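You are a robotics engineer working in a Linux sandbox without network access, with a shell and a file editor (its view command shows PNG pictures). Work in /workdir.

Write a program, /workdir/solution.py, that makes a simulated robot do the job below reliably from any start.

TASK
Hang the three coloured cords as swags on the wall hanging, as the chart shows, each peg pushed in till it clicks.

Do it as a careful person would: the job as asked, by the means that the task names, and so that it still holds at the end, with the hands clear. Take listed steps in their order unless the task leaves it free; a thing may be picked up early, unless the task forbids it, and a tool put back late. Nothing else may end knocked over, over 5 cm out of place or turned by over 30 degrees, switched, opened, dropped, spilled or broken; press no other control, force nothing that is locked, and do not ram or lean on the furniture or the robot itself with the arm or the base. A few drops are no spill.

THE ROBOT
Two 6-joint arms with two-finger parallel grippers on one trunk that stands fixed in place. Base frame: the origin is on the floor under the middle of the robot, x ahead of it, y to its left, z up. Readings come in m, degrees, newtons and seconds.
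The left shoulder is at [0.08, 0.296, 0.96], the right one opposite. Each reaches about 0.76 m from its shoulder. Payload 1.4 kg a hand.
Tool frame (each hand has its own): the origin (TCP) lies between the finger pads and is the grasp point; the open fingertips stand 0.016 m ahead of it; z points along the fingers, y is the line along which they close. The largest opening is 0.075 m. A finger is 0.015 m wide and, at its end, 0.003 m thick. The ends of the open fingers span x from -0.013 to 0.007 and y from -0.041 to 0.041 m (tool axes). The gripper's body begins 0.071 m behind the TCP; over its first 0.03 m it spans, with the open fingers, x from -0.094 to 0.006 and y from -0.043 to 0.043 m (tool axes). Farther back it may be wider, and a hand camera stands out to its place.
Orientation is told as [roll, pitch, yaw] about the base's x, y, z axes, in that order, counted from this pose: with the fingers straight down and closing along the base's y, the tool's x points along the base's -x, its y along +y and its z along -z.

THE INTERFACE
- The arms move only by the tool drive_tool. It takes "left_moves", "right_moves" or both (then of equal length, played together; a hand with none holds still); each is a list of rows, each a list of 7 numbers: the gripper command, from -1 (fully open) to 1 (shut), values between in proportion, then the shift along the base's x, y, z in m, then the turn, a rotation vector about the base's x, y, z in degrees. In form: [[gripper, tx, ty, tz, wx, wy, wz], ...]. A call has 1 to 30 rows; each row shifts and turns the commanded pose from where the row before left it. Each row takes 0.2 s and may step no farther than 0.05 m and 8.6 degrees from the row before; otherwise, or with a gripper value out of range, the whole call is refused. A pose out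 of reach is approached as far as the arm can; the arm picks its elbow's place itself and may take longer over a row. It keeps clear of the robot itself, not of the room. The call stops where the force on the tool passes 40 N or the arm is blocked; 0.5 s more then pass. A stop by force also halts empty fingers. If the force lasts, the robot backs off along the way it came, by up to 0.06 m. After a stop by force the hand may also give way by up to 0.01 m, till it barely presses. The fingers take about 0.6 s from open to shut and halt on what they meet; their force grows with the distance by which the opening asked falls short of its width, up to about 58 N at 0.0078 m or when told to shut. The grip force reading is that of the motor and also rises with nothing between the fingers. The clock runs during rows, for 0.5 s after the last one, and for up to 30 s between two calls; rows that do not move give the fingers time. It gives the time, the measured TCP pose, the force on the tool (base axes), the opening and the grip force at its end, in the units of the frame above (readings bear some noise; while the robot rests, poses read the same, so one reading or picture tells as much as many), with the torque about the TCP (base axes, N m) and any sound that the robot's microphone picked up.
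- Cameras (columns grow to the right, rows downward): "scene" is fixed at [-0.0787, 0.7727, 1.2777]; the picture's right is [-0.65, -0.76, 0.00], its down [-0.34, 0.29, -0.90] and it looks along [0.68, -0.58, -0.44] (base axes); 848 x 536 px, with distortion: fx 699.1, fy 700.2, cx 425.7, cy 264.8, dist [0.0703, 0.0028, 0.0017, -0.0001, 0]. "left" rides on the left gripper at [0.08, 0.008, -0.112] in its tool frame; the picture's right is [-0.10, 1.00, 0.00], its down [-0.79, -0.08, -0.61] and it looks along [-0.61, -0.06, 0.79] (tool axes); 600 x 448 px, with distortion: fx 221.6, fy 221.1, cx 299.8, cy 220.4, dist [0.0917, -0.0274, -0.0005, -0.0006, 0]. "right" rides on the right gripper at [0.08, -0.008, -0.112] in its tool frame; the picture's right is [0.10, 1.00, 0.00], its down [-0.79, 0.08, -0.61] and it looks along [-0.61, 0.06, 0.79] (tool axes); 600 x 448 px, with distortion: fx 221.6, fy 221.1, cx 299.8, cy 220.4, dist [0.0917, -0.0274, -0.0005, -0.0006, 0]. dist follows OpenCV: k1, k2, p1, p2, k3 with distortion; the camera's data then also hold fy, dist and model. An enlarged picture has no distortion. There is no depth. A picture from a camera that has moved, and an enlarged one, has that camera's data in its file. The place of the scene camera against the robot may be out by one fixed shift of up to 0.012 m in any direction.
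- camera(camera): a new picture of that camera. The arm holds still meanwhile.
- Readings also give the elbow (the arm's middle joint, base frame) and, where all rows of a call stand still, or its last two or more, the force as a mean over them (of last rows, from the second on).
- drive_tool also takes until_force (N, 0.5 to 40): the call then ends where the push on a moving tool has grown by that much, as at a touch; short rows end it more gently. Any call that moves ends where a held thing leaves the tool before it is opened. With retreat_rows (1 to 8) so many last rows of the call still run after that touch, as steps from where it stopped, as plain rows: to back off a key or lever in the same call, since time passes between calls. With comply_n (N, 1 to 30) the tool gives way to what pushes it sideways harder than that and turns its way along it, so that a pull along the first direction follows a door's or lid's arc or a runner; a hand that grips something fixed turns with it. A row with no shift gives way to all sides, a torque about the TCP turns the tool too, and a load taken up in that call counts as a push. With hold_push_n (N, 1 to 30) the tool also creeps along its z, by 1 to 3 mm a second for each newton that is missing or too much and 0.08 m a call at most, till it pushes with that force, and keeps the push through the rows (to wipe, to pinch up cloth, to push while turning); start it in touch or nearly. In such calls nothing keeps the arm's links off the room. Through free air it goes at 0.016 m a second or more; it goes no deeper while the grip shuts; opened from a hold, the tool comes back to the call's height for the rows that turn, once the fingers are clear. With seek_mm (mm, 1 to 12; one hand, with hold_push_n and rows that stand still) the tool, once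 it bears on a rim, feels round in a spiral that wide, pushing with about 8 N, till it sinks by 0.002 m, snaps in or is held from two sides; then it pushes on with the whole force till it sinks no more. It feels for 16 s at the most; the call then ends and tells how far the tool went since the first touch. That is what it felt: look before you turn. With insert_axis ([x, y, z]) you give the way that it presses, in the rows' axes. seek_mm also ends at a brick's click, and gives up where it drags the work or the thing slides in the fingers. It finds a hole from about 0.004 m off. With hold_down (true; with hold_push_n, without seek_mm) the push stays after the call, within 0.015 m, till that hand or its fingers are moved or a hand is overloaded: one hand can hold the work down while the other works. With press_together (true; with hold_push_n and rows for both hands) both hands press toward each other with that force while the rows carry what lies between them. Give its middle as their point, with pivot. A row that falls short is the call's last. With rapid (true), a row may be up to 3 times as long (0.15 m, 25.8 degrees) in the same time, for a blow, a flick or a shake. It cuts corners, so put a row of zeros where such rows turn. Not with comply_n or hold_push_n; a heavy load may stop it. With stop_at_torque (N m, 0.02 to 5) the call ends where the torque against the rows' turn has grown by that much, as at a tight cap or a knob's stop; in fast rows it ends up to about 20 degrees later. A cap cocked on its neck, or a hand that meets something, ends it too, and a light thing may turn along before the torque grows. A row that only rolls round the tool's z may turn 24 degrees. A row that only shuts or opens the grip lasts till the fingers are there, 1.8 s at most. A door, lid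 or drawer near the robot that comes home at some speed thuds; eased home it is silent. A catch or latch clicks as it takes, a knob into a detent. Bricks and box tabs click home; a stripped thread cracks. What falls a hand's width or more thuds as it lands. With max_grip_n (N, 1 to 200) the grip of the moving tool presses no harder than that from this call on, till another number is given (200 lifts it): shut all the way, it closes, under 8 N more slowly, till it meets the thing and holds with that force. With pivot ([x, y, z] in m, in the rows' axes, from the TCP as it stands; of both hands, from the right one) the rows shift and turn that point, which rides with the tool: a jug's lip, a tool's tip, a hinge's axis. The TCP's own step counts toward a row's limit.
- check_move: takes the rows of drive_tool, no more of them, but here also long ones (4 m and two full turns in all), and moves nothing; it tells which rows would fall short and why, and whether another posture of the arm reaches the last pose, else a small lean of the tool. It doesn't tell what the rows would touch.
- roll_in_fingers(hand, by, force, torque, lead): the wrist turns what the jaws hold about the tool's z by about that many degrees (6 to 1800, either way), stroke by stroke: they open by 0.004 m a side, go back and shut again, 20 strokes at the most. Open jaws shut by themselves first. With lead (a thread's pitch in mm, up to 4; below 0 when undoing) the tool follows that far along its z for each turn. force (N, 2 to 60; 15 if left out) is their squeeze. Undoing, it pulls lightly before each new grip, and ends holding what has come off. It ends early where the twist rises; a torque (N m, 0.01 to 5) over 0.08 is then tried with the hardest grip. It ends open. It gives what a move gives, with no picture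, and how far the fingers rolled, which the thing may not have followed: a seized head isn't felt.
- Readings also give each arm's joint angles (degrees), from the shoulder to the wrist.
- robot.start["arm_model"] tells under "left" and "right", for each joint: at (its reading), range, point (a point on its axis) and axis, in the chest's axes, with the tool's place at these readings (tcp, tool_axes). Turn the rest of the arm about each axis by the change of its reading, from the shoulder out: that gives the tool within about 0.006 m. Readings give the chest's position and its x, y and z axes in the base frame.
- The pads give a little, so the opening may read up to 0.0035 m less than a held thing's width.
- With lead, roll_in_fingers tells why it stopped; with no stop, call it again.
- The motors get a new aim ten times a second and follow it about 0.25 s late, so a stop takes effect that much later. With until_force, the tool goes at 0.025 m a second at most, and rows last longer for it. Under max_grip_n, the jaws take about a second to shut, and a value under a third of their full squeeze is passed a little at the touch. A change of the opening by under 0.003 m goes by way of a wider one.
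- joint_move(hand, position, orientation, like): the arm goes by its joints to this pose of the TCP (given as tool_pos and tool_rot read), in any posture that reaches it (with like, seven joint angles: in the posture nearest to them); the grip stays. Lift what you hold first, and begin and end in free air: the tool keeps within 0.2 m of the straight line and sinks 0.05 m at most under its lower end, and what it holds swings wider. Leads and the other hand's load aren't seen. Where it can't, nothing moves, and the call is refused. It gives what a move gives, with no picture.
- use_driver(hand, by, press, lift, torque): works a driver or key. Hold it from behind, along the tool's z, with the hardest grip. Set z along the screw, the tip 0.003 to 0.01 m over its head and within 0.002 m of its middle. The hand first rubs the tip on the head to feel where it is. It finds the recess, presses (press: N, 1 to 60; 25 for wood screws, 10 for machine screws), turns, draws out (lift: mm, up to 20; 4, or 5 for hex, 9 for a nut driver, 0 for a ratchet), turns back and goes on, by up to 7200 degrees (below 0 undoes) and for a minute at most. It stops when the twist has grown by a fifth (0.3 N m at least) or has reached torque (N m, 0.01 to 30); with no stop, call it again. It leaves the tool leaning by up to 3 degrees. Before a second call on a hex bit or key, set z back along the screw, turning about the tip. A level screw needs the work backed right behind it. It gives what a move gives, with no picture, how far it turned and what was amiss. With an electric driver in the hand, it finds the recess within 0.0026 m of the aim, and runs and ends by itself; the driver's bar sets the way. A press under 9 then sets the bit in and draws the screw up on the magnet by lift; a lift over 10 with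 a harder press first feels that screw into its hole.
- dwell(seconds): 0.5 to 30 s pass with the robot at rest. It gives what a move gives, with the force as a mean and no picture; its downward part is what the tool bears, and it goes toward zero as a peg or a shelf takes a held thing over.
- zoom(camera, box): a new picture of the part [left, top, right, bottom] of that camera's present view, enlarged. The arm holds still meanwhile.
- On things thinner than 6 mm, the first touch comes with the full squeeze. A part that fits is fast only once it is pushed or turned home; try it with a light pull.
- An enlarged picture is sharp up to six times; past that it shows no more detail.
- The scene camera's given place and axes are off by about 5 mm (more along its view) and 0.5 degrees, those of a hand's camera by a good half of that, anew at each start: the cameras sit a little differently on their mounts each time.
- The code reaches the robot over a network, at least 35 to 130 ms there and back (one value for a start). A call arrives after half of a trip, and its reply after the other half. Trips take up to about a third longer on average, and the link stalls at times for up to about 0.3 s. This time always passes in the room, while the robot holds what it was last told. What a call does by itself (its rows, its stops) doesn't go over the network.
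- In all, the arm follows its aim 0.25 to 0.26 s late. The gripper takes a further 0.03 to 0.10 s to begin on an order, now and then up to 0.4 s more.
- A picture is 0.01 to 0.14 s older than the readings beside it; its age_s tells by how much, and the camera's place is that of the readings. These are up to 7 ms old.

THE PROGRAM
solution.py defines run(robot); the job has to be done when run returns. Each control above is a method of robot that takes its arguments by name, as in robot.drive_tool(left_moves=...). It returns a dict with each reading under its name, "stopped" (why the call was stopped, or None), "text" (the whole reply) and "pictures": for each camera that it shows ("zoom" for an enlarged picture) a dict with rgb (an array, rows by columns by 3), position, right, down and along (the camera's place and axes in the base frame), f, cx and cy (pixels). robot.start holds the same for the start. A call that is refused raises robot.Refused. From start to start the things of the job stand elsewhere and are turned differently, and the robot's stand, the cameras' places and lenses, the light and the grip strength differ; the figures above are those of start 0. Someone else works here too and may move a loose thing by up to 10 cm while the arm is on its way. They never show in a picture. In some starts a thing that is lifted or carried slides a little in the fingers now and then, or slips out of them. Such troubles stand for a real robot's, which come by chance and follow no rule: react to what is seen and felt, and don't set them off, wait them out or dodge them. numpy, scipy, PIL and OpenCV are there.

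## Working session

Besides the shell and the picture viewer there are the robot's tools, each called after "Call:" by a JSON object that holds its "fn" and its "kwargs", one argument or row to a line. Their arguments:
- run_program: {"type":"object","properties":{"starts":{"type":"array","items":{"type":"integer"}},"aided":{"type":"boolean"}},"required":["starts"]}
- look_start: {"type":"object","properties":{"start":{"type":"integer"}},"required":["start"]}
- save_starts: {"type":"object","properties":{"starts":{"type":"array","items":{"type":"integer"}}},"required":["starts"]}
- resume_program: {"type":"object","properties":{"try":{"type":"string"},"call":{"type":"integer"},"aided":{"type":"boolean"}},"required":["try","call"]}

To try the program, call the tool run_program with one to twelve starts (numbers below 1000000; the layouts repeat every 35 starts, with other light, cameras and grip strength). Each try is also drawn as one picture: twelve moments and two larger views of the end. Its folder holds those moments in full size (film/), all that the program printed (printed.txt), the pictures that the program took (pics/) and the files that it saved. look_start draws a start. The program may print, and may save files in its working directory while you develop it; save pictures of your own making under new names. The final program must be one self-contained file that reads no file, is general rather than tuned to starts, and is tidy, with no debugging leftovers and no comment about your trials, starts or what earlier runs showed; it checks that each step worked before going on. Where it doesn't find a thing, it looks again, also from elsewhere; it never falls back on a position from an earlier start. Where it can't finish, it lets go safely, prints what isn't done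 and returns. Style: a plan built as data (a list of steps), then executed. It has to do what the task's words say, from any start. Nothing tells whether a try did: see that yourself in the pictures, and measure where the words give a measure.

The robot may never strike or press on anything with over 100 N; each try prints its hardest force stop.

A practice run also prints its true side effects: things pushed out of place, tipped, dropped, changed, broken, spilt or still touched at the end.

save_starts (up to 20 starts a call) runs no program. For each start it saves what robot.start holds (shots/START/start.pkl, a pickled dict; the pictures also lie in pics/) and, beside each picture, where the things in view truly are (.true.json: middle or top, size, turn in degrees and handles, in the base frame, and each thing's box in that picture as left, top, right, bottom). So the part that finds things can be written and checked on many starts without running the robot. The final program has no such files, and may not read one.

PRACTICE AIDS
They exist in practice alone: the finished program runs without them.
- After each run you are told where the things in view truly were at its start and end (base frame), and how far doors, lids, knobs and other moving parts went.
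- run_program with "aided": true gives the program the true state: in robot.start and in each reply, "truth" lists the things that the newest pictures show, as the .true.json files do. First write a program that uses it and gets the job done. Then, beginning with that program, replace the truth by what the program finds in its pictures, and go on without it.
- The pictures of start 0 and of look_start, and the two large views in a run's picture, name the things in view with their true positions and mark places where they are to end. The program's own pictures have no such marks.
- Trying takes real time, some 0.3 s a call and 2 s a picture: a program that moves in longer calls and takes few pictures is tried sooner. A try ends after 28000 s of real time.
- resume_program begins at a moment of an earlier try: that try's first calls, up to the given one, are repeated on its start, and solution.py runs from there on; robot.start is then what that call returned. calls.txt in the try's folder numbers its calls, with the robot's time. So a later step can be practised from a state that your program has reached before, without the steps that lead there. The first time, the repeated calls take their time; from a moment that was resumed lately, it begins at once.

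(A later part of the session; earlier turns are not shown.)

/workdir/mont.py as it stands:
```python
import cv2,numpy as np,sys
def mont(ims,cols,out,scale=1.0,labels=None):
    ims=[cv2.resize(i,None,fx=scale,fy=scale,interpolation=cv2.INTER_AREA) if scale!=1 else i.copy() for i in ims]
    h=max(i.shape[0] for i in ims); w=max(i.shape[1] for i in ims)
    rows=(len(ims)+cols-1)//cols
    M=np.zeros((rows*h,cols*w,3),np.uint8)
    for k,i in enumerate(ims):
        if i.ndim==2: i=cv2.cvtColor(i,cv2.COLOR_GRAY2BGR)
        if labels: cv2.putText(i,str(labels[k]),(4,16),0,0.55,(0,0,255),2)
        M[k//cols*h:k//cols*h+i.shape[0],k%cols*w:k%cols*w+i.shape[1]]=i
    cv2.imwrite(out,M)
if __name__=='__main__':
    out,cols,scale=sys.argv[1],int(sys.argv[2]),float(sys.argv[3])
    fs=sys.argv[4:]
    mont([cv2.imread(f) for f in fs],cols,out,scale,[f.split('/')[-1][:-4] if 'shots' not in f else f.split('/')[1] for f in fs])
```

View /workdir/v/a.png

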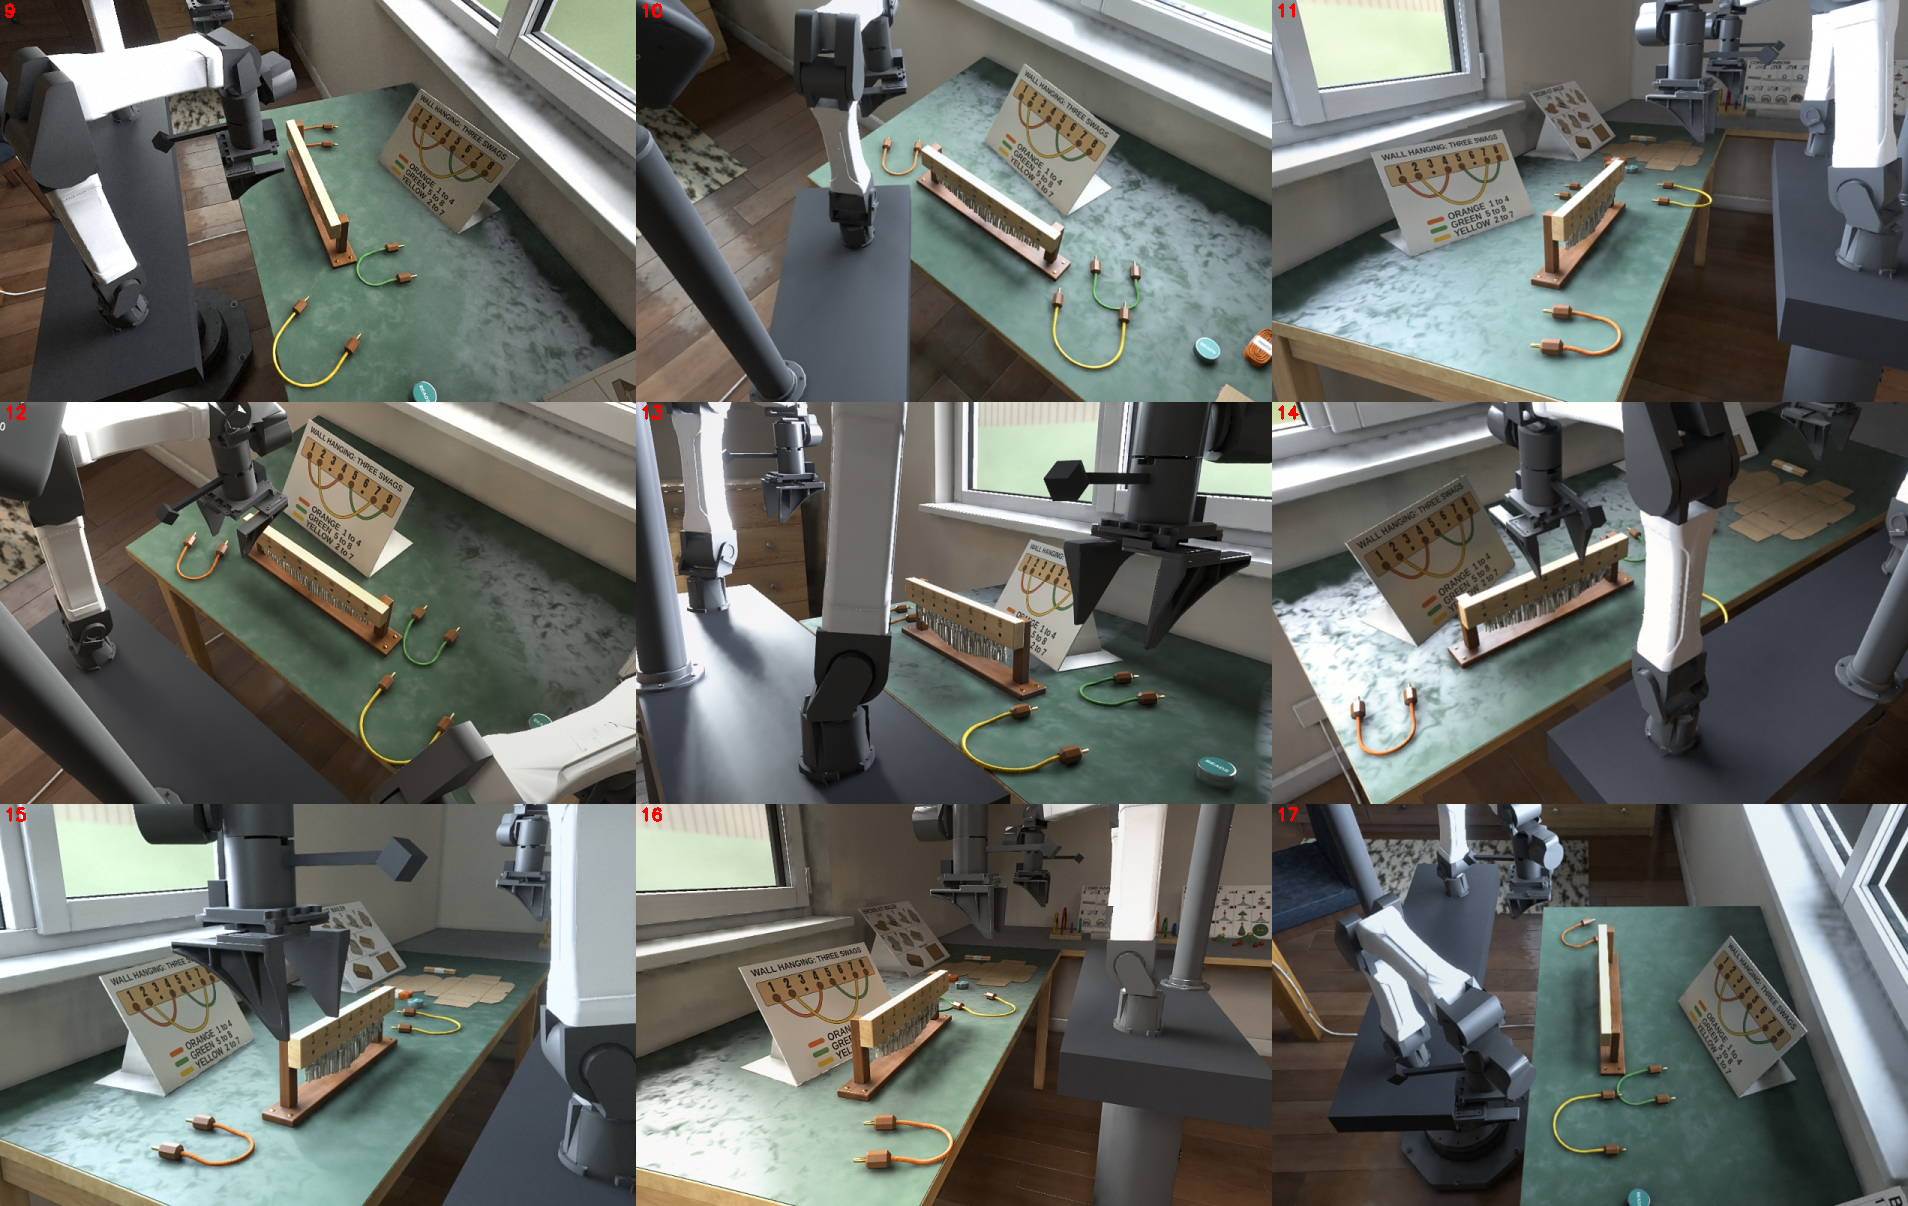

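View /workdir/v/b.png

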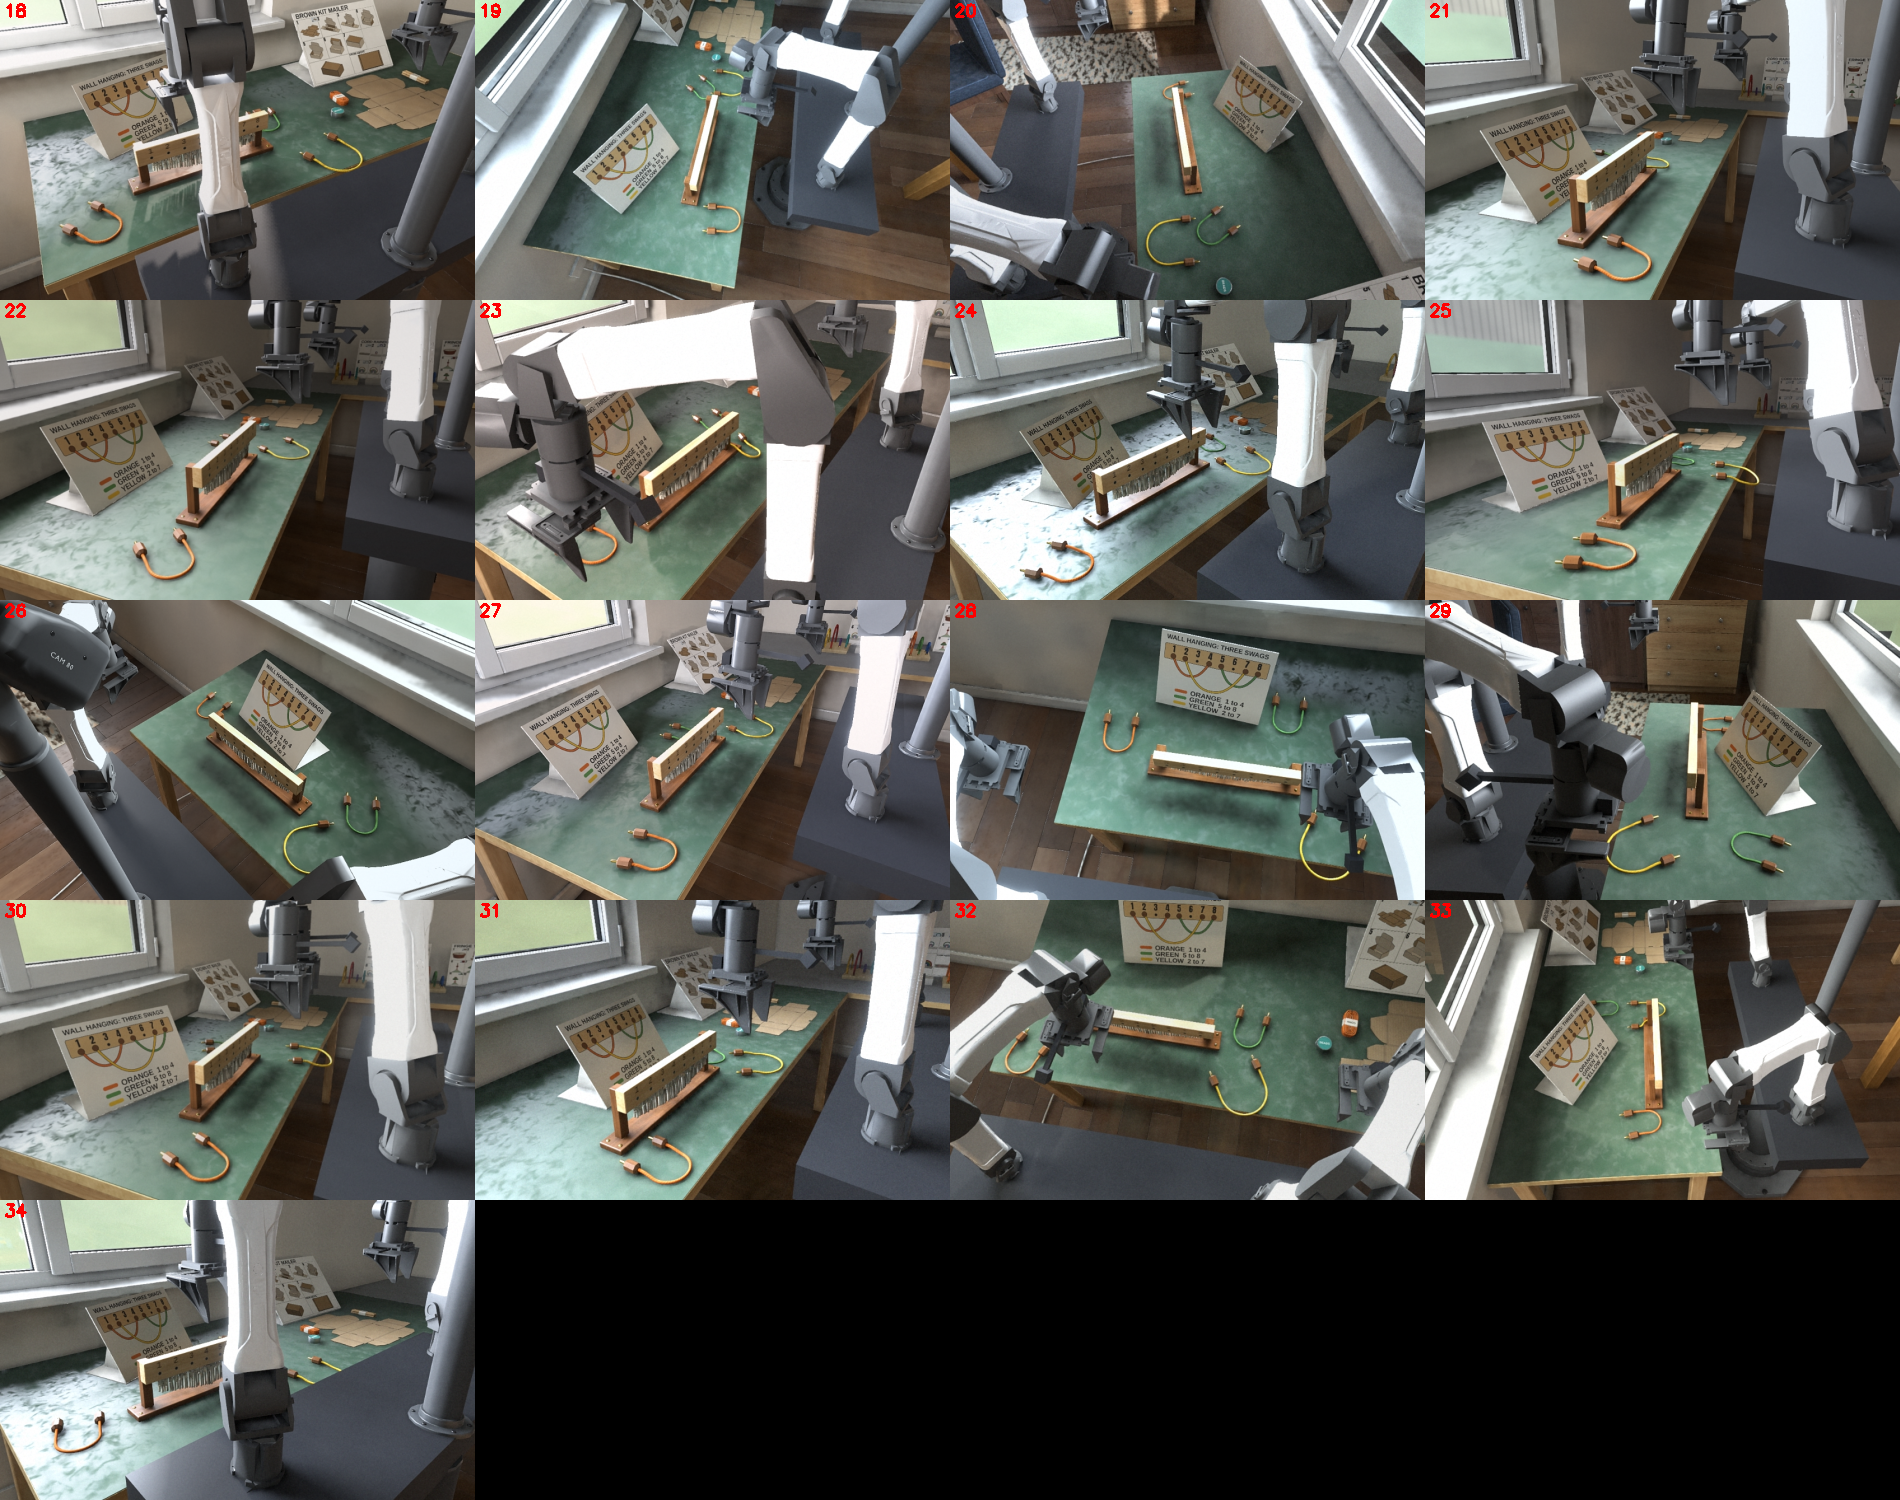

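```bash
cd /workdir; python3 -c "
import cv2
i=cv2.imread('shots/0/pics/000_scene.png')
cv2.imwrite('v/a.png',cv2.resize(i[220:520,180:580],None,fx=4,fy=4,interpolation=cv2.INTER_CUBIC))
import pickle,numpy as np
np.set_printoptions(precision=3,suppress=True)
for s in range(0,35,3):
    st=pickle.load(open(f'shots/{s}/start.pkl','rb'))
    p=st['pictures']
    a=st['arm_model']['left']; R=np.array(a['tool_axes'])
    print(s,p['scene']['position'],p['scene']['f'],p['scene']['rgb'].shape,p['left']['f'],p['left']['cx'],p['left']['cy'],p['left']['rgb'].shape,p['left']['dist'][:2],R@(p['left']['position']-st['left_tool_pos']),R@p['left']['along'],st['left_tool_pos'],st['right_tool_pos'])
"
```

```text
0 [-0.079  0.773  1.278] 699.1 (536, 848, 3) 221.6 299.8 220.4 (448, 600, 3) [ 0.092 -0.027] [ 0.08   0.009 -0.112] [-0.609 -0.061  0.791] [0.3171, 0.2352, 1.0222] [0.2952, -0.4124, 0.9959]
3 [ 0.391 -0.79   1.447] 571.4 (536, 848, 3) 221.6 299.8 220.4 (448, 600, 3) [ 0.092 -0.027] [ 0.08   0.008 -0.111] [-0.61  -0.059  0.79 ] [0.2667, 0.4536, 0.996] [0.2549, -0.4677, 1.0168]
6 [ 0.071 -0.431  1.675] 713.9 (536, 848, 3) 221.6 299.8 220.4 (448, 600, 3) [ 0.092 -0.027] [ 0.079  0.009 -0.111] [-0.608 -0.058  0.792] [0.2964, 0.1519, 0.9985] [0.2708, -0.4488, 0.9966]
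9 [ 0.269 -0.722  1.543] 534.6 (536, 848, 3) 221.6 299.8 220.4 (448, 600, 3) [ 0.092 -0.027] [ 0.081  0.008 -0.111] [-0.608 -0.06   0.791] [0.292, 0.4155, 0.9968] [0.2875, -0.1699, 0.9984]
12 [-0.043 -0.313  1.688] 710.0 (536, 848, 3) 221.6 299.8 220.4 (448, 600, 3) [ 0.092 -0.027] [ 0.08   0.009 -0.111] [-0.61  -0.059  0.79 ] [0.3291, 0.2187, 0.998] [0.2899, -0.4157, 0.9953]
15 [0.061 0.803 1.129] 713.9 (536, 848, 3) 221.6 299.8 220.4 (448, 600, 3) [ 0.092 -0.027] [ 0.081  0.009 -0.111] [-0.608 -0.059  0.792] [0.2881, 0.4235, 0.9962] [0.231, -0.5002, 0.9971]
18 [-0.301  0.461  1.396] 660.1 (536, 848, 3) 221.6 299.8 220.4 (448, 600, 3) [ 0.092 -0.027] [ 0.08   0.007 -0.112] [-0.608 -0.058  0.791] [0.3086, 0.2464, 0.9981] [0.2895, -0.4179, 0.9975]
21 [0.131 0.785 1.12 ] 613.8 (536, 848, 3) 221.6 299.8 220.4 (448, 600, 3) [ 0.092 -0.027] [ 0.081  0.008 -0.111] [-0.61  -0.061  0.79 ] [0.2994, 0.1453, 0.9981] [0.2612, -0.4637, 0.9967]
24 [-0.107  0.77   1.26 ] 651.3 (536, 848, 3) 221.6 299.8 220.4 (448, 600, 3) [ 0.092 -0.027] [ 0.08   0.009 -0.112] [-0.609 -0.06   0.791] [0.3141, 0.2395, 0.9977] [0.2868, -0.4239, 0.994]
27 [0.123 0.889 1.29 ] 572.1 (536, 848, 3) 221.6 299.8 220.4 (448, 600, 3) [ 0.092 -0.027] [ 0.08   0.009 -0.112] [-0.611 -0.06   0.79 ] [0.3206, 0.227, 0.9974] [0.2925, -0.4178, 0.9952]
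30 [0.129 0.755 1.162] 596.2 (536, 848, 3) 221.6 299.8 220.4 (448, 600, 3) [ 0.092 -0.027] [ 0.079  0.007 -0.112] [-0.61  -0.059  0.79 ] [0.2611, 0.0769, 0.9989] [0.2905, -0.1634, 0.9981]
33 [0.493 0.899 1.886] 713.9 (536, 848, 3) 221.6 299.8 220.4 (448, 600, 3) [ 0.092 -0.027] [ 0.08   0.008 -0.111] [-0.608 -0.059  0.792] [0.2862, 0.4246, 0.9966] [0.3441, -0.2707, 0.9985]
```

View /workdir/v/a.png

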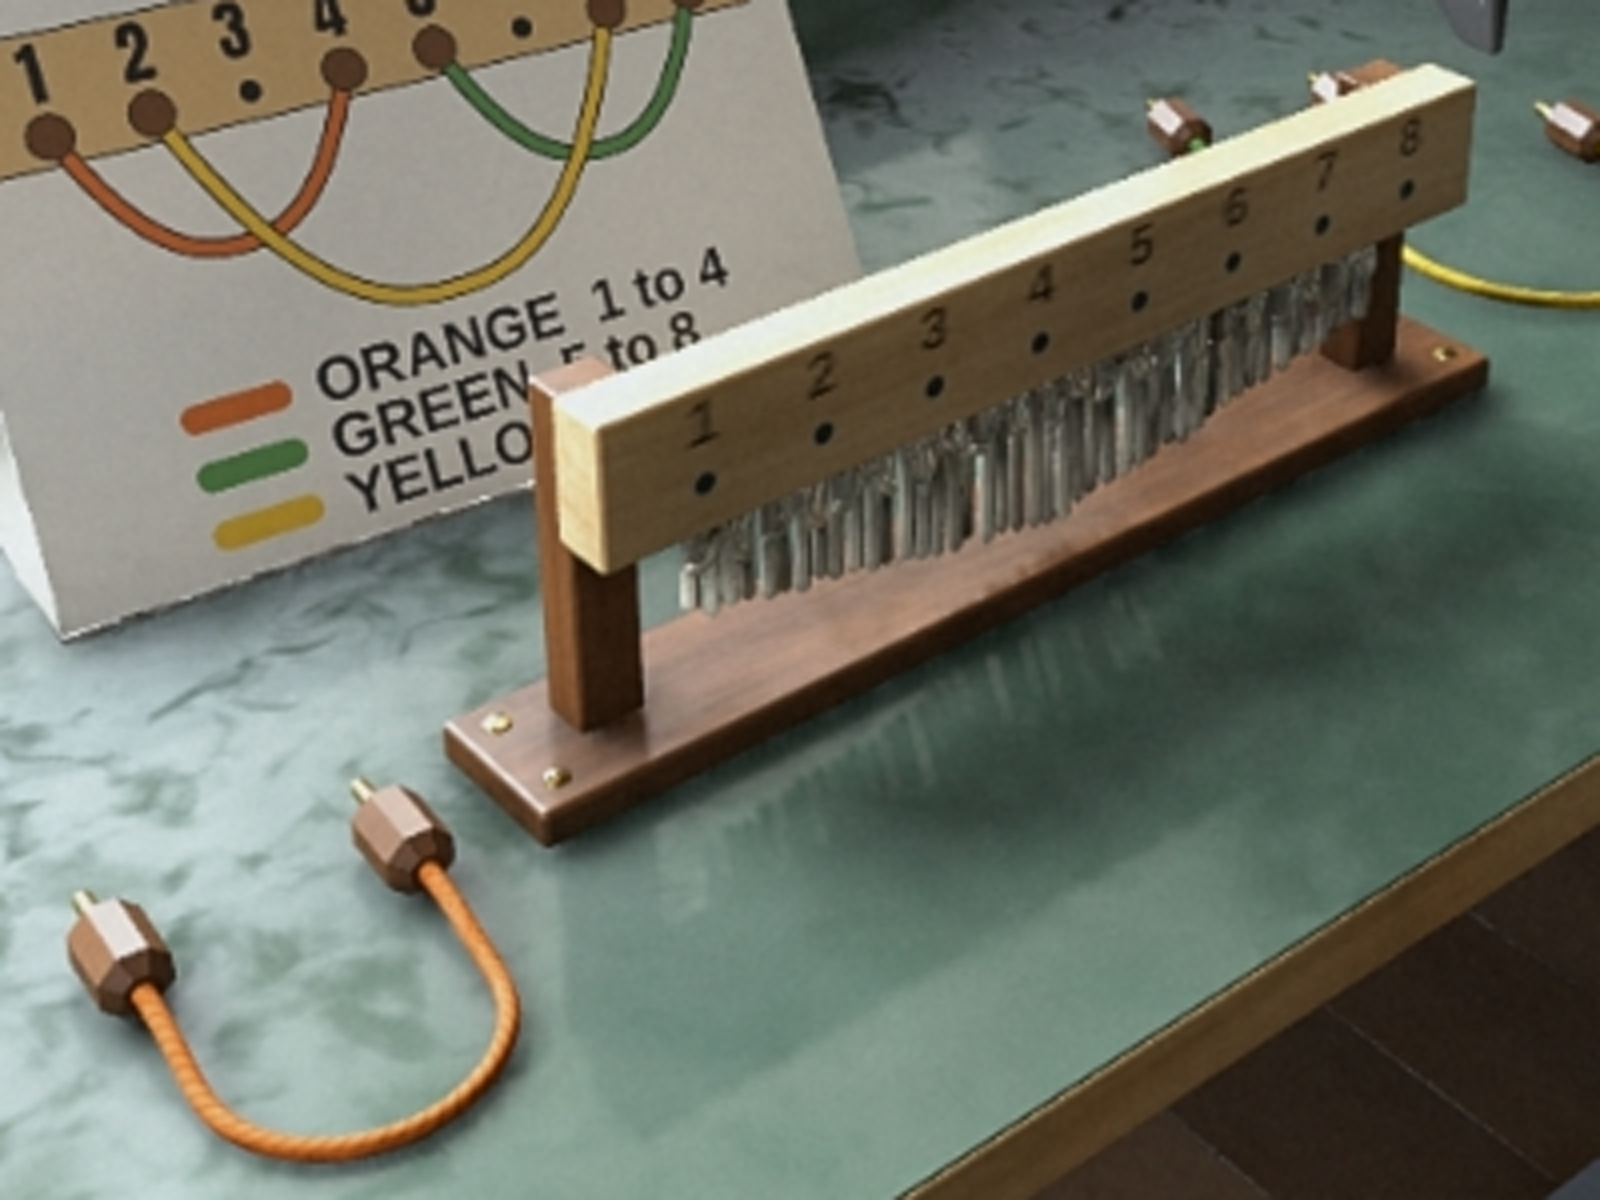

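Call:
{"fn": "look_start", "kwargs": {
  "start": 45
}}

```text
clock: 0.0
left_tool_pos: [0.3047, 0.4485, 0.9976]
left_tool_rot: [-0.3, -0.1, 0.1]
left_force: [-0.4, 0.1, 0.3]
left_ft_torque: [0.0, -0.01, -0.03]
left_gripper_width: 0.075
left_grasp_force: 0.0
left_joint angles: [-27.4, 11.7, 0.0, 87.6, 80.7, 89.7, -27.4]
left_elbow: [0.125, 0.334, 1.2188]
right_tool_pos: [0.398, -0.3, 0.8838]
right_tool_rot: [0.4, -0.2, 0.1]
right_force: [-0.7, 0.3, -0.7]
right_ft_torque: [0.03, 0.02, 0.03]
right_gripper_width: 0.075
right_grasp_force: 0.1
right_joint angles: [-0.1, 26.9, 0.0, 93.3, 59.6, 89.6, -0.2]
right_elbow: [0.199, -0.3, 1.1948]
chest position: [0.0, -0.0001, 0.9599]
chest axes: [[1.0, 0.0, 0.0], [0.0, 1.0, 0.0], [0.0, 0.0, 1.0]]
pictures: runs/003_start45/pics/000_scene.png, runs/003_start45/pics/000_right.png, runs/003_start45/pics/000_left.png
```

```bash
cd /workdir; cat > dev.py <<'E'
import numpy as np, cv2, json, pickle, glob
from scipy.spatial.transform import Rotation as Rot
from scipy.optimize import least_squares
from mont import mont
np.set_printoptions(precision=4,suppress=True,linewidth=160)
def loadpic(path):
    p=json.load(open(path[:-4]+'.json'))
    for k in ('position','right','down','along','dist'):
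        if k in p: p[k]=np.array(p[k],float)
    p['rgb']=cv2.imread(path)[:,:,::-1].copy()
    return p
def start(s): return pickle.load(open(f'/workdir/shots/{s}/start.pkl','rb'))
def KD(p): return np.array([[p['f'],0,p['cx']],[0,p.get('fy',p['f']),p['cy']],[0,0,1]]),np.array(p.get('dist',np.zeros(5)),float)
def ray(p,uv):
    K,D=KD(p); n=cv2.undistortPoints(np.array(uv,float).reshape(-1,1,2),K,D).reshape(-1,2)
    d=n[:,:1]*p['right']+n[:,1:]*p['down']+p['along']; return d/np.linalg.norm(d,axis=1,keepdims=True)
def atz(p,uv,z):
    d=ray(p,uv); return p['position']+d*((z-p['position'][2])/d[:,2:])
def proj(p,X):
    K,D=KD(p); Q=(np.array(X,float).reshape(-1,3)-p['position'])@np.array([p['right'],p['down'],p['along']]).T
    return cv2.projectPoints(Q,np.zeros(3),np.zeros(3),K,D)[0].reshape(-1,2)
E
python3 -c "
from dev import *
p=start(0)['pictures']['scene']
f=lambda u,v:((u+.5)/4-.5+180,(v+.5)/4-.5+220)
b=atz(p,[f(548,845),f(1486,385),f(446,755)],0.72);print(b,np.linalg.norm(b[1]-b[0]),np.linalg.norm(b[2]-b[0]))
u=(b[1]-b[0])/np.linalg.norm(b[1]-b[0]);n=np.cross([0,0,1],u)
for off in (0,0.005):
  for nm,q in [('tl',(603,428)),('bl',(605,573)),('tr',(1474,83)),('br',(1465,203)),('h1',(706,483)),('h2',(823,433)),('h3',(935,386)),('h4',(1040,342)),('h8',(1407,189))]:
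    d=ray(p,[f(*q)])[0];t=((b[0]+off*n-p['position'])@n)/(d@n);X=p['position']+t*d;print(nm,X,(X-b[0])@u)
print(u,n)
print(atz(p,[f(930,1195),f(1595,760)],0.72))
"
cat > solution.py <<'E'
import numpy as np, os, time
from scipy.spatial.transform import Rotation as Rot
def go(robot,hand,d,w,g=-1):
    n=int(max(np.ceil(np.linalg.norm(d)/0.03),np.ceil(np.linalg.norm(w)/6),1))
    r=robot.drive_tool(**{hand+'_moves':[[g]+list(np.array(d)/n)+list(np.array(w)/n)]*n})
    print(r['text'],list(r['pictures']),list(r.keys()))
    return r
def run(robot):
    print(os.getcwd(),os.listdir('.'))
    r=go(robot,'left',[0.10,0.265,-0.15],[0,0,0])
    r=robot.camera(camera='left'); print(r['text'])
    r=robot.zoom(camera='left',box=[200,100,400,250]); print(r['text'],{k:(v if k!='rgb' else v.shape) for k,v in r['pictures']['zoom'].items()})
    r=go(robot,'left',[0.03,-0.3,0.03],[0,0,0])
    r=go(robot,'left',[0.0,0,0],[0,-30,0])
    print(robot.check_move(left_moves=[[0,0.3,0,0,0,0,0]]))
E
```

```text
[[0.5221 0.436  0.72  ]
 [0.5179 0.0083 0.72  ]
 [0.5802 0.4371 0.72  ]] 0.42765839824118573 0.05803230517465838
tl [0.5219 0.4072 0.8555] 0.028737076519358553
bl [0.5219 0.4099 0.8067] 0.026097858188329878
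tr [0.5181 0.0309 0.856 ] 0.4051027779663328
br [0.5181 0.0302 0.8067] 0.4057785482093704
h1 [0.5215 0.373  0.8228] 0.06300677461764644
h2 [0.5211 0.3291 0.8231] 0.10691185185516384
h3 [0.5206 0.2844 0.8232] 0.15152749089797726
h4 [0.5202 0.2401 0.8232] 0.1958452927329617
h8 [0.5184 0.0635 0.8231] 0.37249930188139163
tl [0.5268 0.4042 0.852 ] 0.031712217970402135
bl [0.5269 0.4069 0.8028] 0.029051157482172685
tr [0.5231 0.0247 0.8525] 0.4111927200078975
br [0.523  0.0241 0.8028] 0.41187408292195693
h1 [0.5265 0.3696 0.8191] 0.06626553191217187
h2 [0.526  0.3254 0.8194] 0.11053396734088612
h3 [0.5256 0.2804 0.8194] 0.1555188451807066
h4 [0.5251 0.2357 0.8194] 0.20020342091351306
h8 [0.5234 0.0576 0.8193] 0.37831941772420324
[-0.0099 -1.      0.    ] [ 1.     -0.0099  0.    ]
[[0.3412 0.4346 0.72  ]
 [0.343  0.1614 0.72  ]]
```

Call:
{"fn": "run_program", "kwargs": {
  "starts": [0],
  "aided": true
}}

```text
start 0: the program ran to its end; ended at 7 s after 6 calls; force stops 0; side effects: none; picture: runs/004_start0/film.png
truly, at the start (base frame, m): orange swag cord middle [0.477, 0.506, 0.725]; orange cord peg middle [0.55, 0.543, 0.73], turned -94.0 degrees; orange cord peg middle [0.544, 0.459, 0.73], turned -94.0 degrees; green cord peg middle [0.751, -0.062, 0.73], turned -108.0 degrees; green cord peg middle [0.725, -0.141, 0.73], turned -109.0 degrees; yellow swag cord middle [0.566, -0.117, 0.724]; yellow cord peg middle [0.635, -0.201, 0.73], turned -103.0 degrees; brown kit mailer left front ear middle [0.423, -0.466, 0.721], turned to -0.0 degrees (shut 90.0, open 0.0); brown kit mailer front wall middle [0.422, -0.58, 0.721], turned to 0.0 degrees (shut 90.0, open 0.0); brown kit mailer left wall top middle [0.505, -0.425, 0.721],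 turned to 0.0 degrees (shut 90.0, open 0.0); brown kit mailer left inner wall middle [0.505, -0.393, 0.721], turned to 0.0 degrees (shut 90.0, open 0.0); brown kit mailer left outer wall middle [0.505, -0.457, 0.721], turned to -0.0 degrees (shut 90.0, open 0.0); brown kit mailer middle [0.505, -0.58, 0.721], turned -90.0 degrees; brown kit mailer left back ear middle [0.587, -0.466, 0.721], turned to 0.0 degrees (shut 90.0, open 0.0); bead tin middle [0.585, -0.31, 0.73], turned -90.0 degrees; brown kit mailer right front ear middle [0.423, -0.694, 0.721], turned to -0.0 degrees (shut 90.0, open 0.0)
truly, at the end (base frame, m): orange swag cord middle [0.477, 0.506, 0.725]; orange cord peg middle [0.55, 0.543, 0.73], turned -94.0 degrees; orange cord peg middle [0.544, 0.459, 0.73], turned -94.0 degrees; green cord peg middle [0.751, -0.062, 0.73], turned -108.0 degrees; green cord peg middle [0.725, -0.141, 0.73], turned -109.0 degrees; yellow swag cord middle [0.566, -0.117, 0.724]; yellow cord peg middle [0.635, -0.201, 0.73], turned -103.0 degrees; brown kit mailer left front ear middle [0.423, -0.466, 0.721], turned to -0.0 degrees (shut 90.0, open 0.0); brown kit mailer front wall middle [0.422, -0.58, 0.721], turned to 0.0 degrees (shut 90.0, open 0.0); brown kit mailer left wall top middle [0.505, -0.425, 0.721], turned to 0.0 degrees (shut 90.0, open 0.0); brown kit mailer left inner wall middle [0.505, -0.393, 0.721], turned to 0.0 degrees (shut 90.0, open 0.0); brown kit mailer left outer wall middle [0.505, -0.457, 0.721], turned to -0.0 degrees (shut 90.0, open 0.0); swag chart middle [0.765, 0.322, 0.822], turned -96.0 degrees; brown kit mailer middle [0.505, -0.58, 0.721], turned -90.0 degrees; brown kit mailer left back ear middle [0.587, -0.466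, 0.721], turned to 0.0 degrees (shut 90.0, open 0.0); bead tin middle [0.585, -0.31, 0.73], turned -90.0 degrees
truly, parts that move: brown kit mailer left front ear turns from 90 (shut) to 0 (open) degrees: -0 at the start, -0 to -0 on the way, -0 at the end; brown kit mailer front wall turns from 90 (shut) to 0 (open) degrees: 0 at the start, 0 to 0 on the way, 0 at the end; brown kit mailer left wall top turns from 90 (shut) to 0 (open) degrees: 0 at the start, 0 to 0 on the way, 0 at the end; brown kit mailer left inner wall turns from 90 (shut) to 0 (open) degrees: 0 at the start, 0 to 0 on the way, 0 at the end; brown kit mailer left outer wall turns from 90 (shut) to 0 (open) degrees: -0 at the start, -0 to -0 on the way, -0 at the end; brown kit mailer left back ear turns from 90 (shut) to 0 (open) degrees: 0 at the start, 0 to 0 on the way, 0 at the end; brown kit mailer right front ear turns from 90 (shut) to 0 (open) degrees: -0 at the start, -0 to -0 on the way, -0 at the end
[0.72, 0.741]}, {'name': 'orange cord peg', 'centre': [0.544, 0.459, 0.73], 'size': [0.021, 0.021, 0.048], 'yaw': -94.0, 'tilt': 90, 'foot_top_z': [0.72, 0.741]}, {'name': 'green cord peg', 'centre': [0.751, -0.062, 0.73], 'size': [0.021, 0.021, 0.048], 'yaw': -108.0, 'tilt': 90, 'foot_top_z': [0.72, 0.741]}, {'name': 'green cord peg', 'centre': [0.725, -0.141, 0.73], 'size': [0.021, 0.021, 0.048], 'yaw': -109.0, 'tilt': 90, 'foot_top_z': [0.72, 0.741]}, {'name': 'yellow swag cord', 'centre': [0.566, -0.117, 0.724], 'corners': [[0.554, -0.065, 0.723], [0.529, -0.156, 0.723], [0.613, -0.196, 0.73], [0.648, -0.067, 0.73]], 'top_z': 0.73}, {'name': 'yellow cord peg', 'centre': [0.635, -0.201, 0.73], 'size': [0.021, 0.021, 0.048], 'yaw': -103.0, 'tilt': 90, 'foot_top_z': [0.72, 0.741]},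 {'name': 'brown kit mailer left front ear', 'centre': [0.423, -0.466, 0.721], 'handles': [[0.427, -0.448, 0.721]], 'moves': 'turns', 'axis': [1.0, 0.0, 0.0], 'pivot': [0.421, -0.49, 0.721], 'now': -0.0, 'shut_open': [90.0, 0.0]}, {'name': 'brown kit mailer front wall', 'centre': [0.422, -0.58, 0.721], 'moves': 'turns', 'axis': [0.0, 1.0, 0.0], 'pivot': [0.451, -0.58, 0.721], 'now': 0.0, 'shut_open': [90.0, 0.0]}, {'name': 'brown kit mailer left wall top', 'centre': [0.505, -0.425, 0.721], 'moves': 'turns', 'axis': [1.0, 0.0, 0.0], 'pivot': [0.505, -0.429, 0.721], 'now': 0.0, 'shut_open': [90.0, 0.0]}, {'name': 'brown kit mailer left inner wall', 'centre': [0.505, -0.393, 0.721], 'handles': [[0.505, -0.373, 0.721]], 'moves': 'turns', 'axis': [1.0, 0.0, 0.0], 'pivot': [0.505, -0.422, 0.721], 'now': 0.0, 'shut_open': [90.0, 0.0]}, {'name': 'brown kit mailer left outer wall', 'centre': [0.505, -0.457, 0.721], 'moves': 'turns', 'axis': [1.0, 0.0, 0.0], 'pivot': [0.505, -0.487, 0.721], 'now': -0.0, 'shut_open': [90.0, 0.0]}, {'name': 'swag chart', 'centre': [0.765, 0.322, 0.822], 'size': [0.32, 0.158, 0.205], 'yaw': -96.0, 'tilt': 0, 'foot_top_z': [0.72, 0.925]}, {'name': 'brown kit mailer', 'centre': [0.505, -0.58, 0.721], 'size': [0.186, 0.108, 0.003], 'yaw': -90.0, 'tilt': 0, 'foot_top_z': [0.72, 0.723]}, {'name': 'brown kit mailer left back ear', 'centre': [0.587, -0.466, 0.721], 'handles': [[0.583, -0.448, 0.721]], 'moves': 'turns', 'axis': [1.0, 0.0, 0.0], 'pivot': [0.589, -0.49, 0.721], 'now': 0.0, 'shut_open': [90.0, 0.0]}, {'name': 'bead tin', 'centre': [0.585, -0.31, 0.73], 'size': [0.044, 0.044, 0.02], 'yaw': -90.0, 'tilt': 0, 'foot_top_z': [0.72, 0.74]}], 'pictures': {}}
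```

```bash
cd /workdir; ls -R runs/004_start0; cut -c1-400 runs/004_start0/printed.txt | grep -v '^right\|^chest' | head -70; cat runs/004_start0/calls.txt | cut -c1-200; cd runs/004_start0; python3 ../../mont.py ../../v/a.png 3 1 pics/*.png
```

```text
runs/004_start0:
calls.txt
film
film.png
pics
printed.txt
solution.py

runs/004_start0/film:
00_0s.png
01_0s.png
02_0s.png
03_6s.png
04_6s.png
05_6s.png
06_6s.png
07_6s.png
08_6s.png
09_7s.png
10_7s.png
11_7s.png

runs/004_start0/pics:
000_left.json
000_left.png
000_right.json
000_right.png
000_scene.json
000_scene.png
002_left.json
002_left.png
003_zoom.json
003_zoom.png
/workdir/runs/004_start0 ['.link', 'solution.py', 'printed.txt', 'pics']
clock: 2.8
left_tool_pos: [0.4151, 0.4993, 0.8748]
left_tool_rot: [0.5, 0.4, 0.0]
left_force: [-1.6, -0.8, 1.3]
left_ft_torque: [0.04, -0.02, 0.06]
left_gripper_width: 0.075
left_grasp_force: 0.0
left_joint angles: [-26.3, 42.3, 0.0, 70.8, 67.1, 90.6, -26.3]
left_elbow: [0.237, 0.3879, 1.155]
left joints allow a turn about the tool's z of: [90.0, -150.0]
taken
3.03 times; it has an f, cx and cy of its own {'position': array([0.3355, 0.5069, 0.9866]), 'right': array([0.0959, 0.9954, 0.0063]), 'down': array([ 0.7907, -0.08  ,  0.6069]), 'along': array([ 0.6047, -0.0531, -0.7947]), 'f': 671.6, 'cx': 299.1, 'cy': 356.9, 'age_s': 0.052, 'rgb': (447, 600, 3)}
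clock: 5.7
left_tool_pos: [0.4466, 0.2002, 0.9039]
left_tool_rot: [-0.2, -0.1, -0.1]
left_force: [-4.0, 0.1, -0.5]
left_ft_torque: [0.02, 0.02, -0.03]
left_gripper_width: 0.075
left_grasp_force: 0.1
left_joint angles: [13.0, 40.0, 0.0, 67.8, 72.0, 89.9, 12.9]
left_elbow: [0.2449, 0.2571, 1.1621]
left joints allow a turn about the tool's z of: [130.0, -100.0]
clock: 7.2
left_tool_pos: [0.4475, 0.2004, 0.9021]
left_tool_rot: [-0.1, -29.7, 0.1]
left_force: [1.8, -0.7, 0.5]
left_ft_torque: [-0.05, 0.07, 0.01]
left_gripper_width: 0.075
left_grasp_force: 0.0
left_joint angles: [16.1, 14.0, 0.0, 109.0, 28.3, 97.8, 14.2]
left_elbow: [0.1399, 0.2769, 1.2161]
left joints allow a turn about the tool's z of: [140.0, -100.0]
{'stopped': None, 'text': "left hand would fall short: row 1 (row 1: the arm can't take that pose from this posture; short by 0.108 m and 0.0 degrees; no clear posture reaches the last pose from here)", 'left hand would fall short': "row 1 (row 1: the arm can't take that pose from this posture; short by 0.108 m and 0.0 degrees; no clear posture reaches the last pose from here)", 'truth': [{'name':
1 2.8 s drive_tool
2 2.8 s camera
3 2.9 s zoom
4 5.7 s drive_tool
5 7.2 s drive_tool
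6 7.3 s check_move
```

View /workdir/v/a.png

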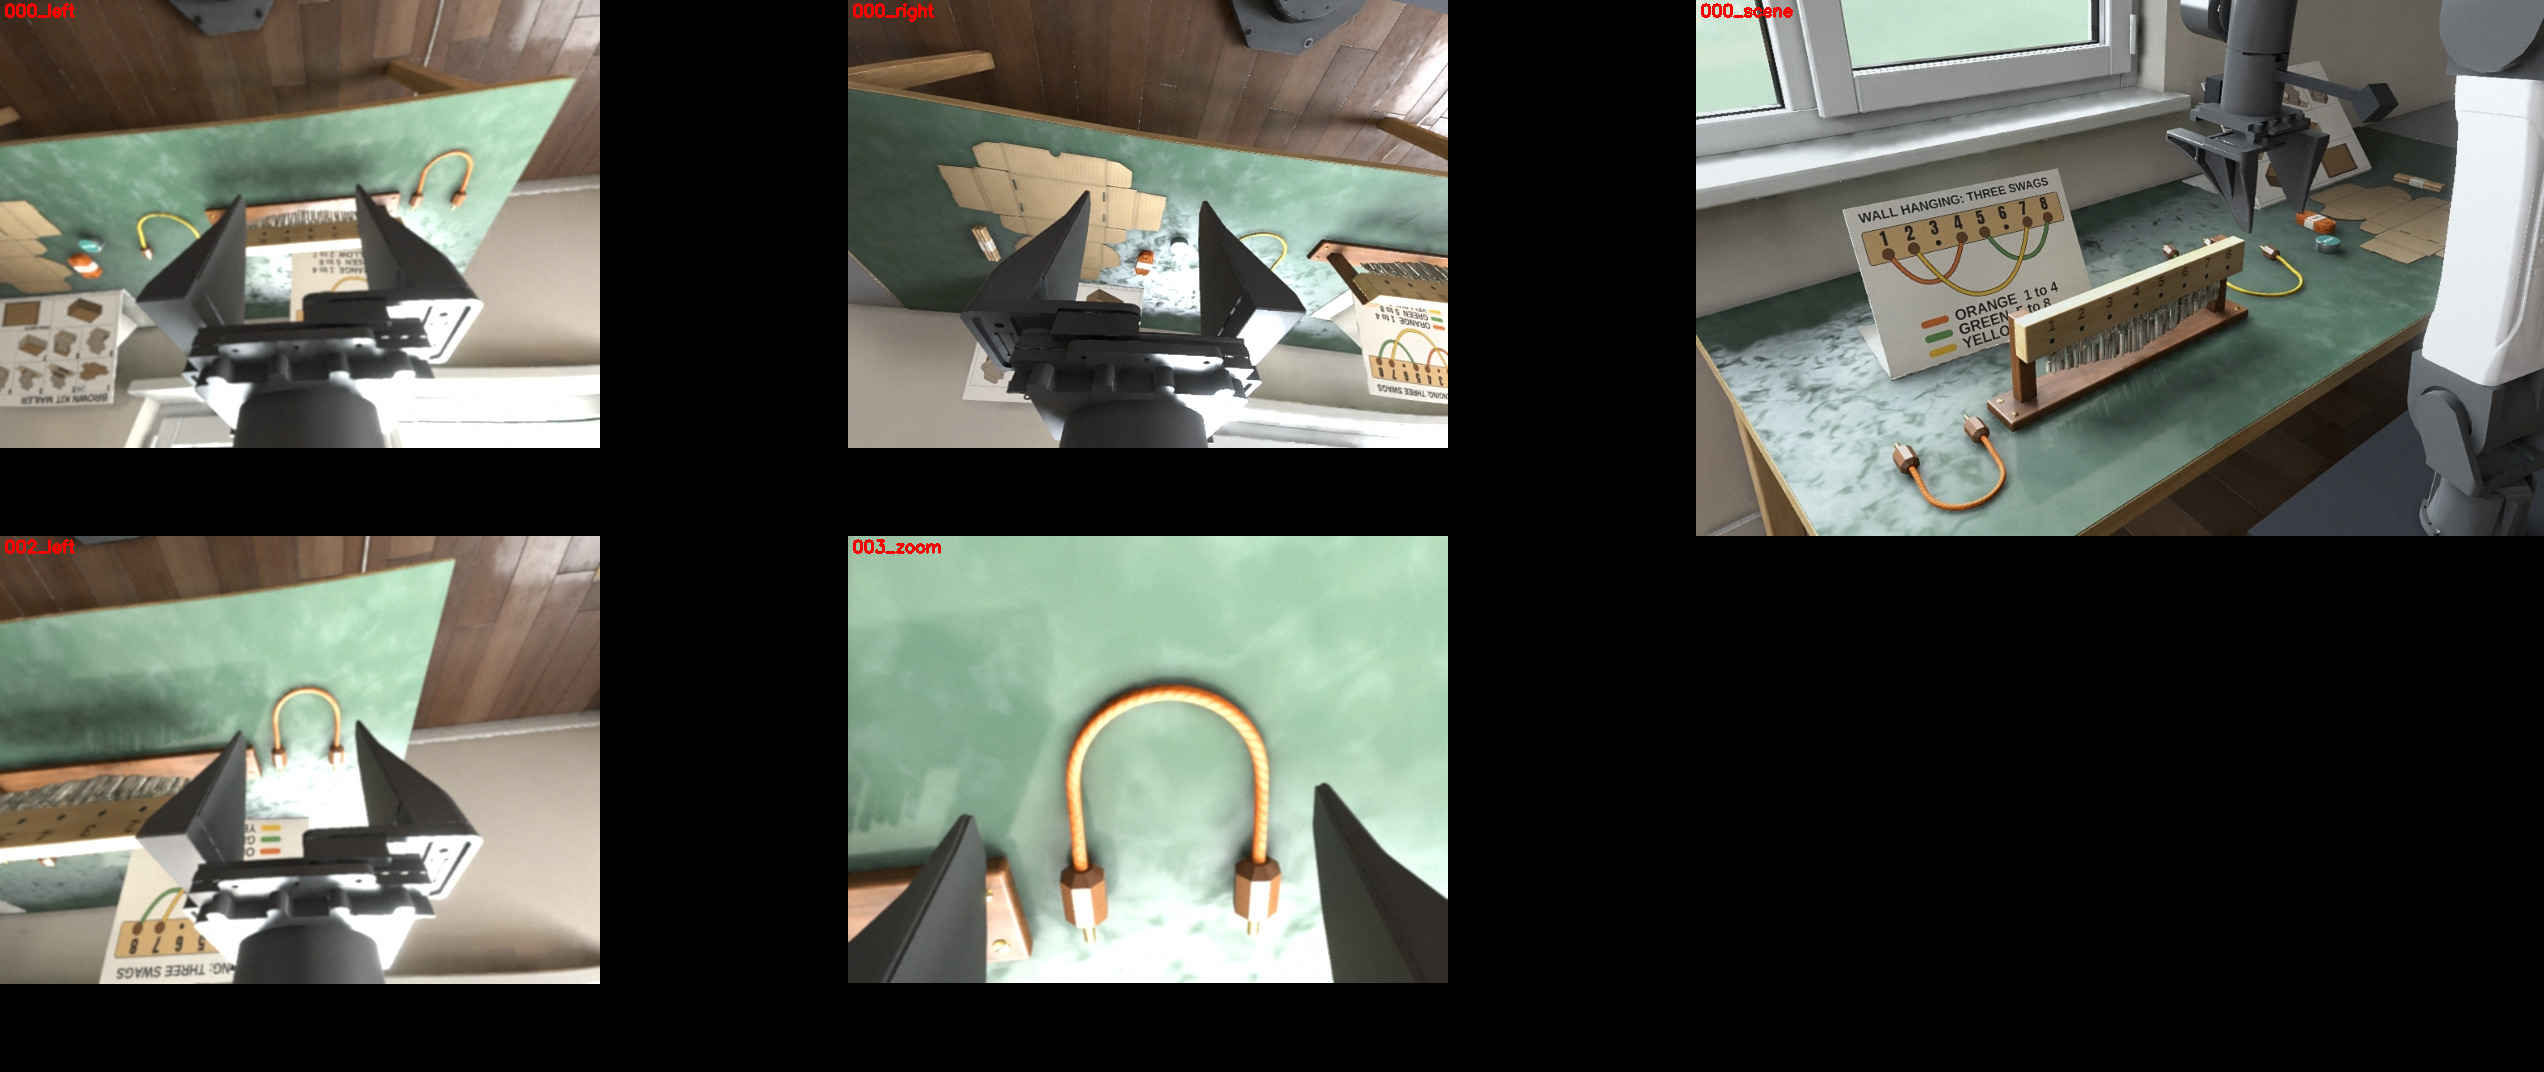

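```bash
cd /workdir; cat > probe.py <<'E'
import numpy as np, os, time, pickle
from scipy.spatial.transform import Rotation as Rot
np.set_printoptions(precision=4,suppress=True,linewidth=160)
R0=np.diag([-1.,1,-1])
def ori(yaw,pitch,roll=0): return (Rot.from_euler('z',yaw,degrees=True)*Rot.from_euler('x',roll,degrees=True)*Rot.from_euler('y',-pitch,degrees=True)).as_matrix()@R0
class A:
    def __init__(s,robot,h,g=-1):
        s.r=robot;s.h=h;s.g=g;s.take(robot.start);s.cp=s.p.copy();s.cR=s.R.copy()
    def take(s,r):
        s.p=np.array(r[s.h+'_tool_pos']);s.R=Rot.from_euler('xyz',r[s.h+'_tool_rot'],degrees=True).as_matrix()@R0;s.last=r
    def drive(s,rows,**k):
        r=s.r.drive_tool(**{s.h+'_moves':[[float(x) for x in q] for q in rows]},**k);s.take(r)
        ex=[l for l in r['text'].split('\n') if not l.startswith(('left','right','chest','clock'))]
        print(r['clock'],'p',s.p,'err',(s.p-s.cp)*1000,'rot',r[s.h+'_tool_rot'],'F',r[s.h+'_force'],'w',r[s.h+'_gripper_width'],r[s.h+'_grasp_force'],r['stopped'],ex,k)
        return r
    def to(s,p=None,R=None,g=None,step=0.03,**k):
        p=s.cp if p is None else np.array(p,float);R=s.cR if R is None else R
        if g is not None:s.g=g
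        d=p-s.cp;w=Rot.from_matrix(R@s.cR.T).as_rotvec(degrees=True)
        n=int(max(np.ceil(np.linalg.norm(d)/step),np.ceil(np.linalg.norm(w)/7),1))
        s.cp=p;s.cR=R
        return s.drive([[s.g,*(d/n),*(w/n)]]*n,**k)
    def pic(s,cam=None,box=None):
        cam=cam or s.h
        r=s.r.zoom(camera=cam,box=box) if box else s.r.camera(camera=cam)
        print('   pic',cam,[(t['name'][0],t['centre'],t.get('yaw'),t.get('tilt')) for t in r.get('truth',[]) if 'peg' in t['name']])
        return r
E
cat > solution.py <<'E'
import sys; sys.path.insert(0,'/workdir')
from probe import *
def run(robot):
    a=A(robot,'left')
    Z=[225,140,375,252]; S=[150,220,580,520]
    a.to([0.44,0.2,0.87],ori(0,30)); a.pic(); a.pic(box=[150,90,450,314])
    a.to([0.44,0.45,0.87])
    g=np.array([0.55-0.012,0.543+0.001,0.735])
    a.to(g+[-0.02,0,0.06],ori(-4,30),g=-0.3); a.pic(box=Z)
    a.to(g+[0,0,0.02],step=0.01); a.pic(box=Z); a.pic('scene',[130,350,330,480])
    a.to(g,step=0.005); a.pic(box=Z); a.pic('scene',[130,350,330,480])
    a.to(g=1); a.pic(box=Z)
    a.to(g+[0,0,0.08],step=0.015); a.pic(box=Z); a.pic('scene',S)
    a.to([0.43,0.52,0.82],ori(0,30),step=0.015); a.pic('scene',S)
    a.to([0.43,0.37,0.82],ori(0,30),step=0.015); a.pic('scene',S)
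    a.to([0.47,0.37,0.82],ori(0,30),step=0.015); a.pic('scene',S);a.pic();a.pic(box=Z)
E
```

```text
(no output)
```

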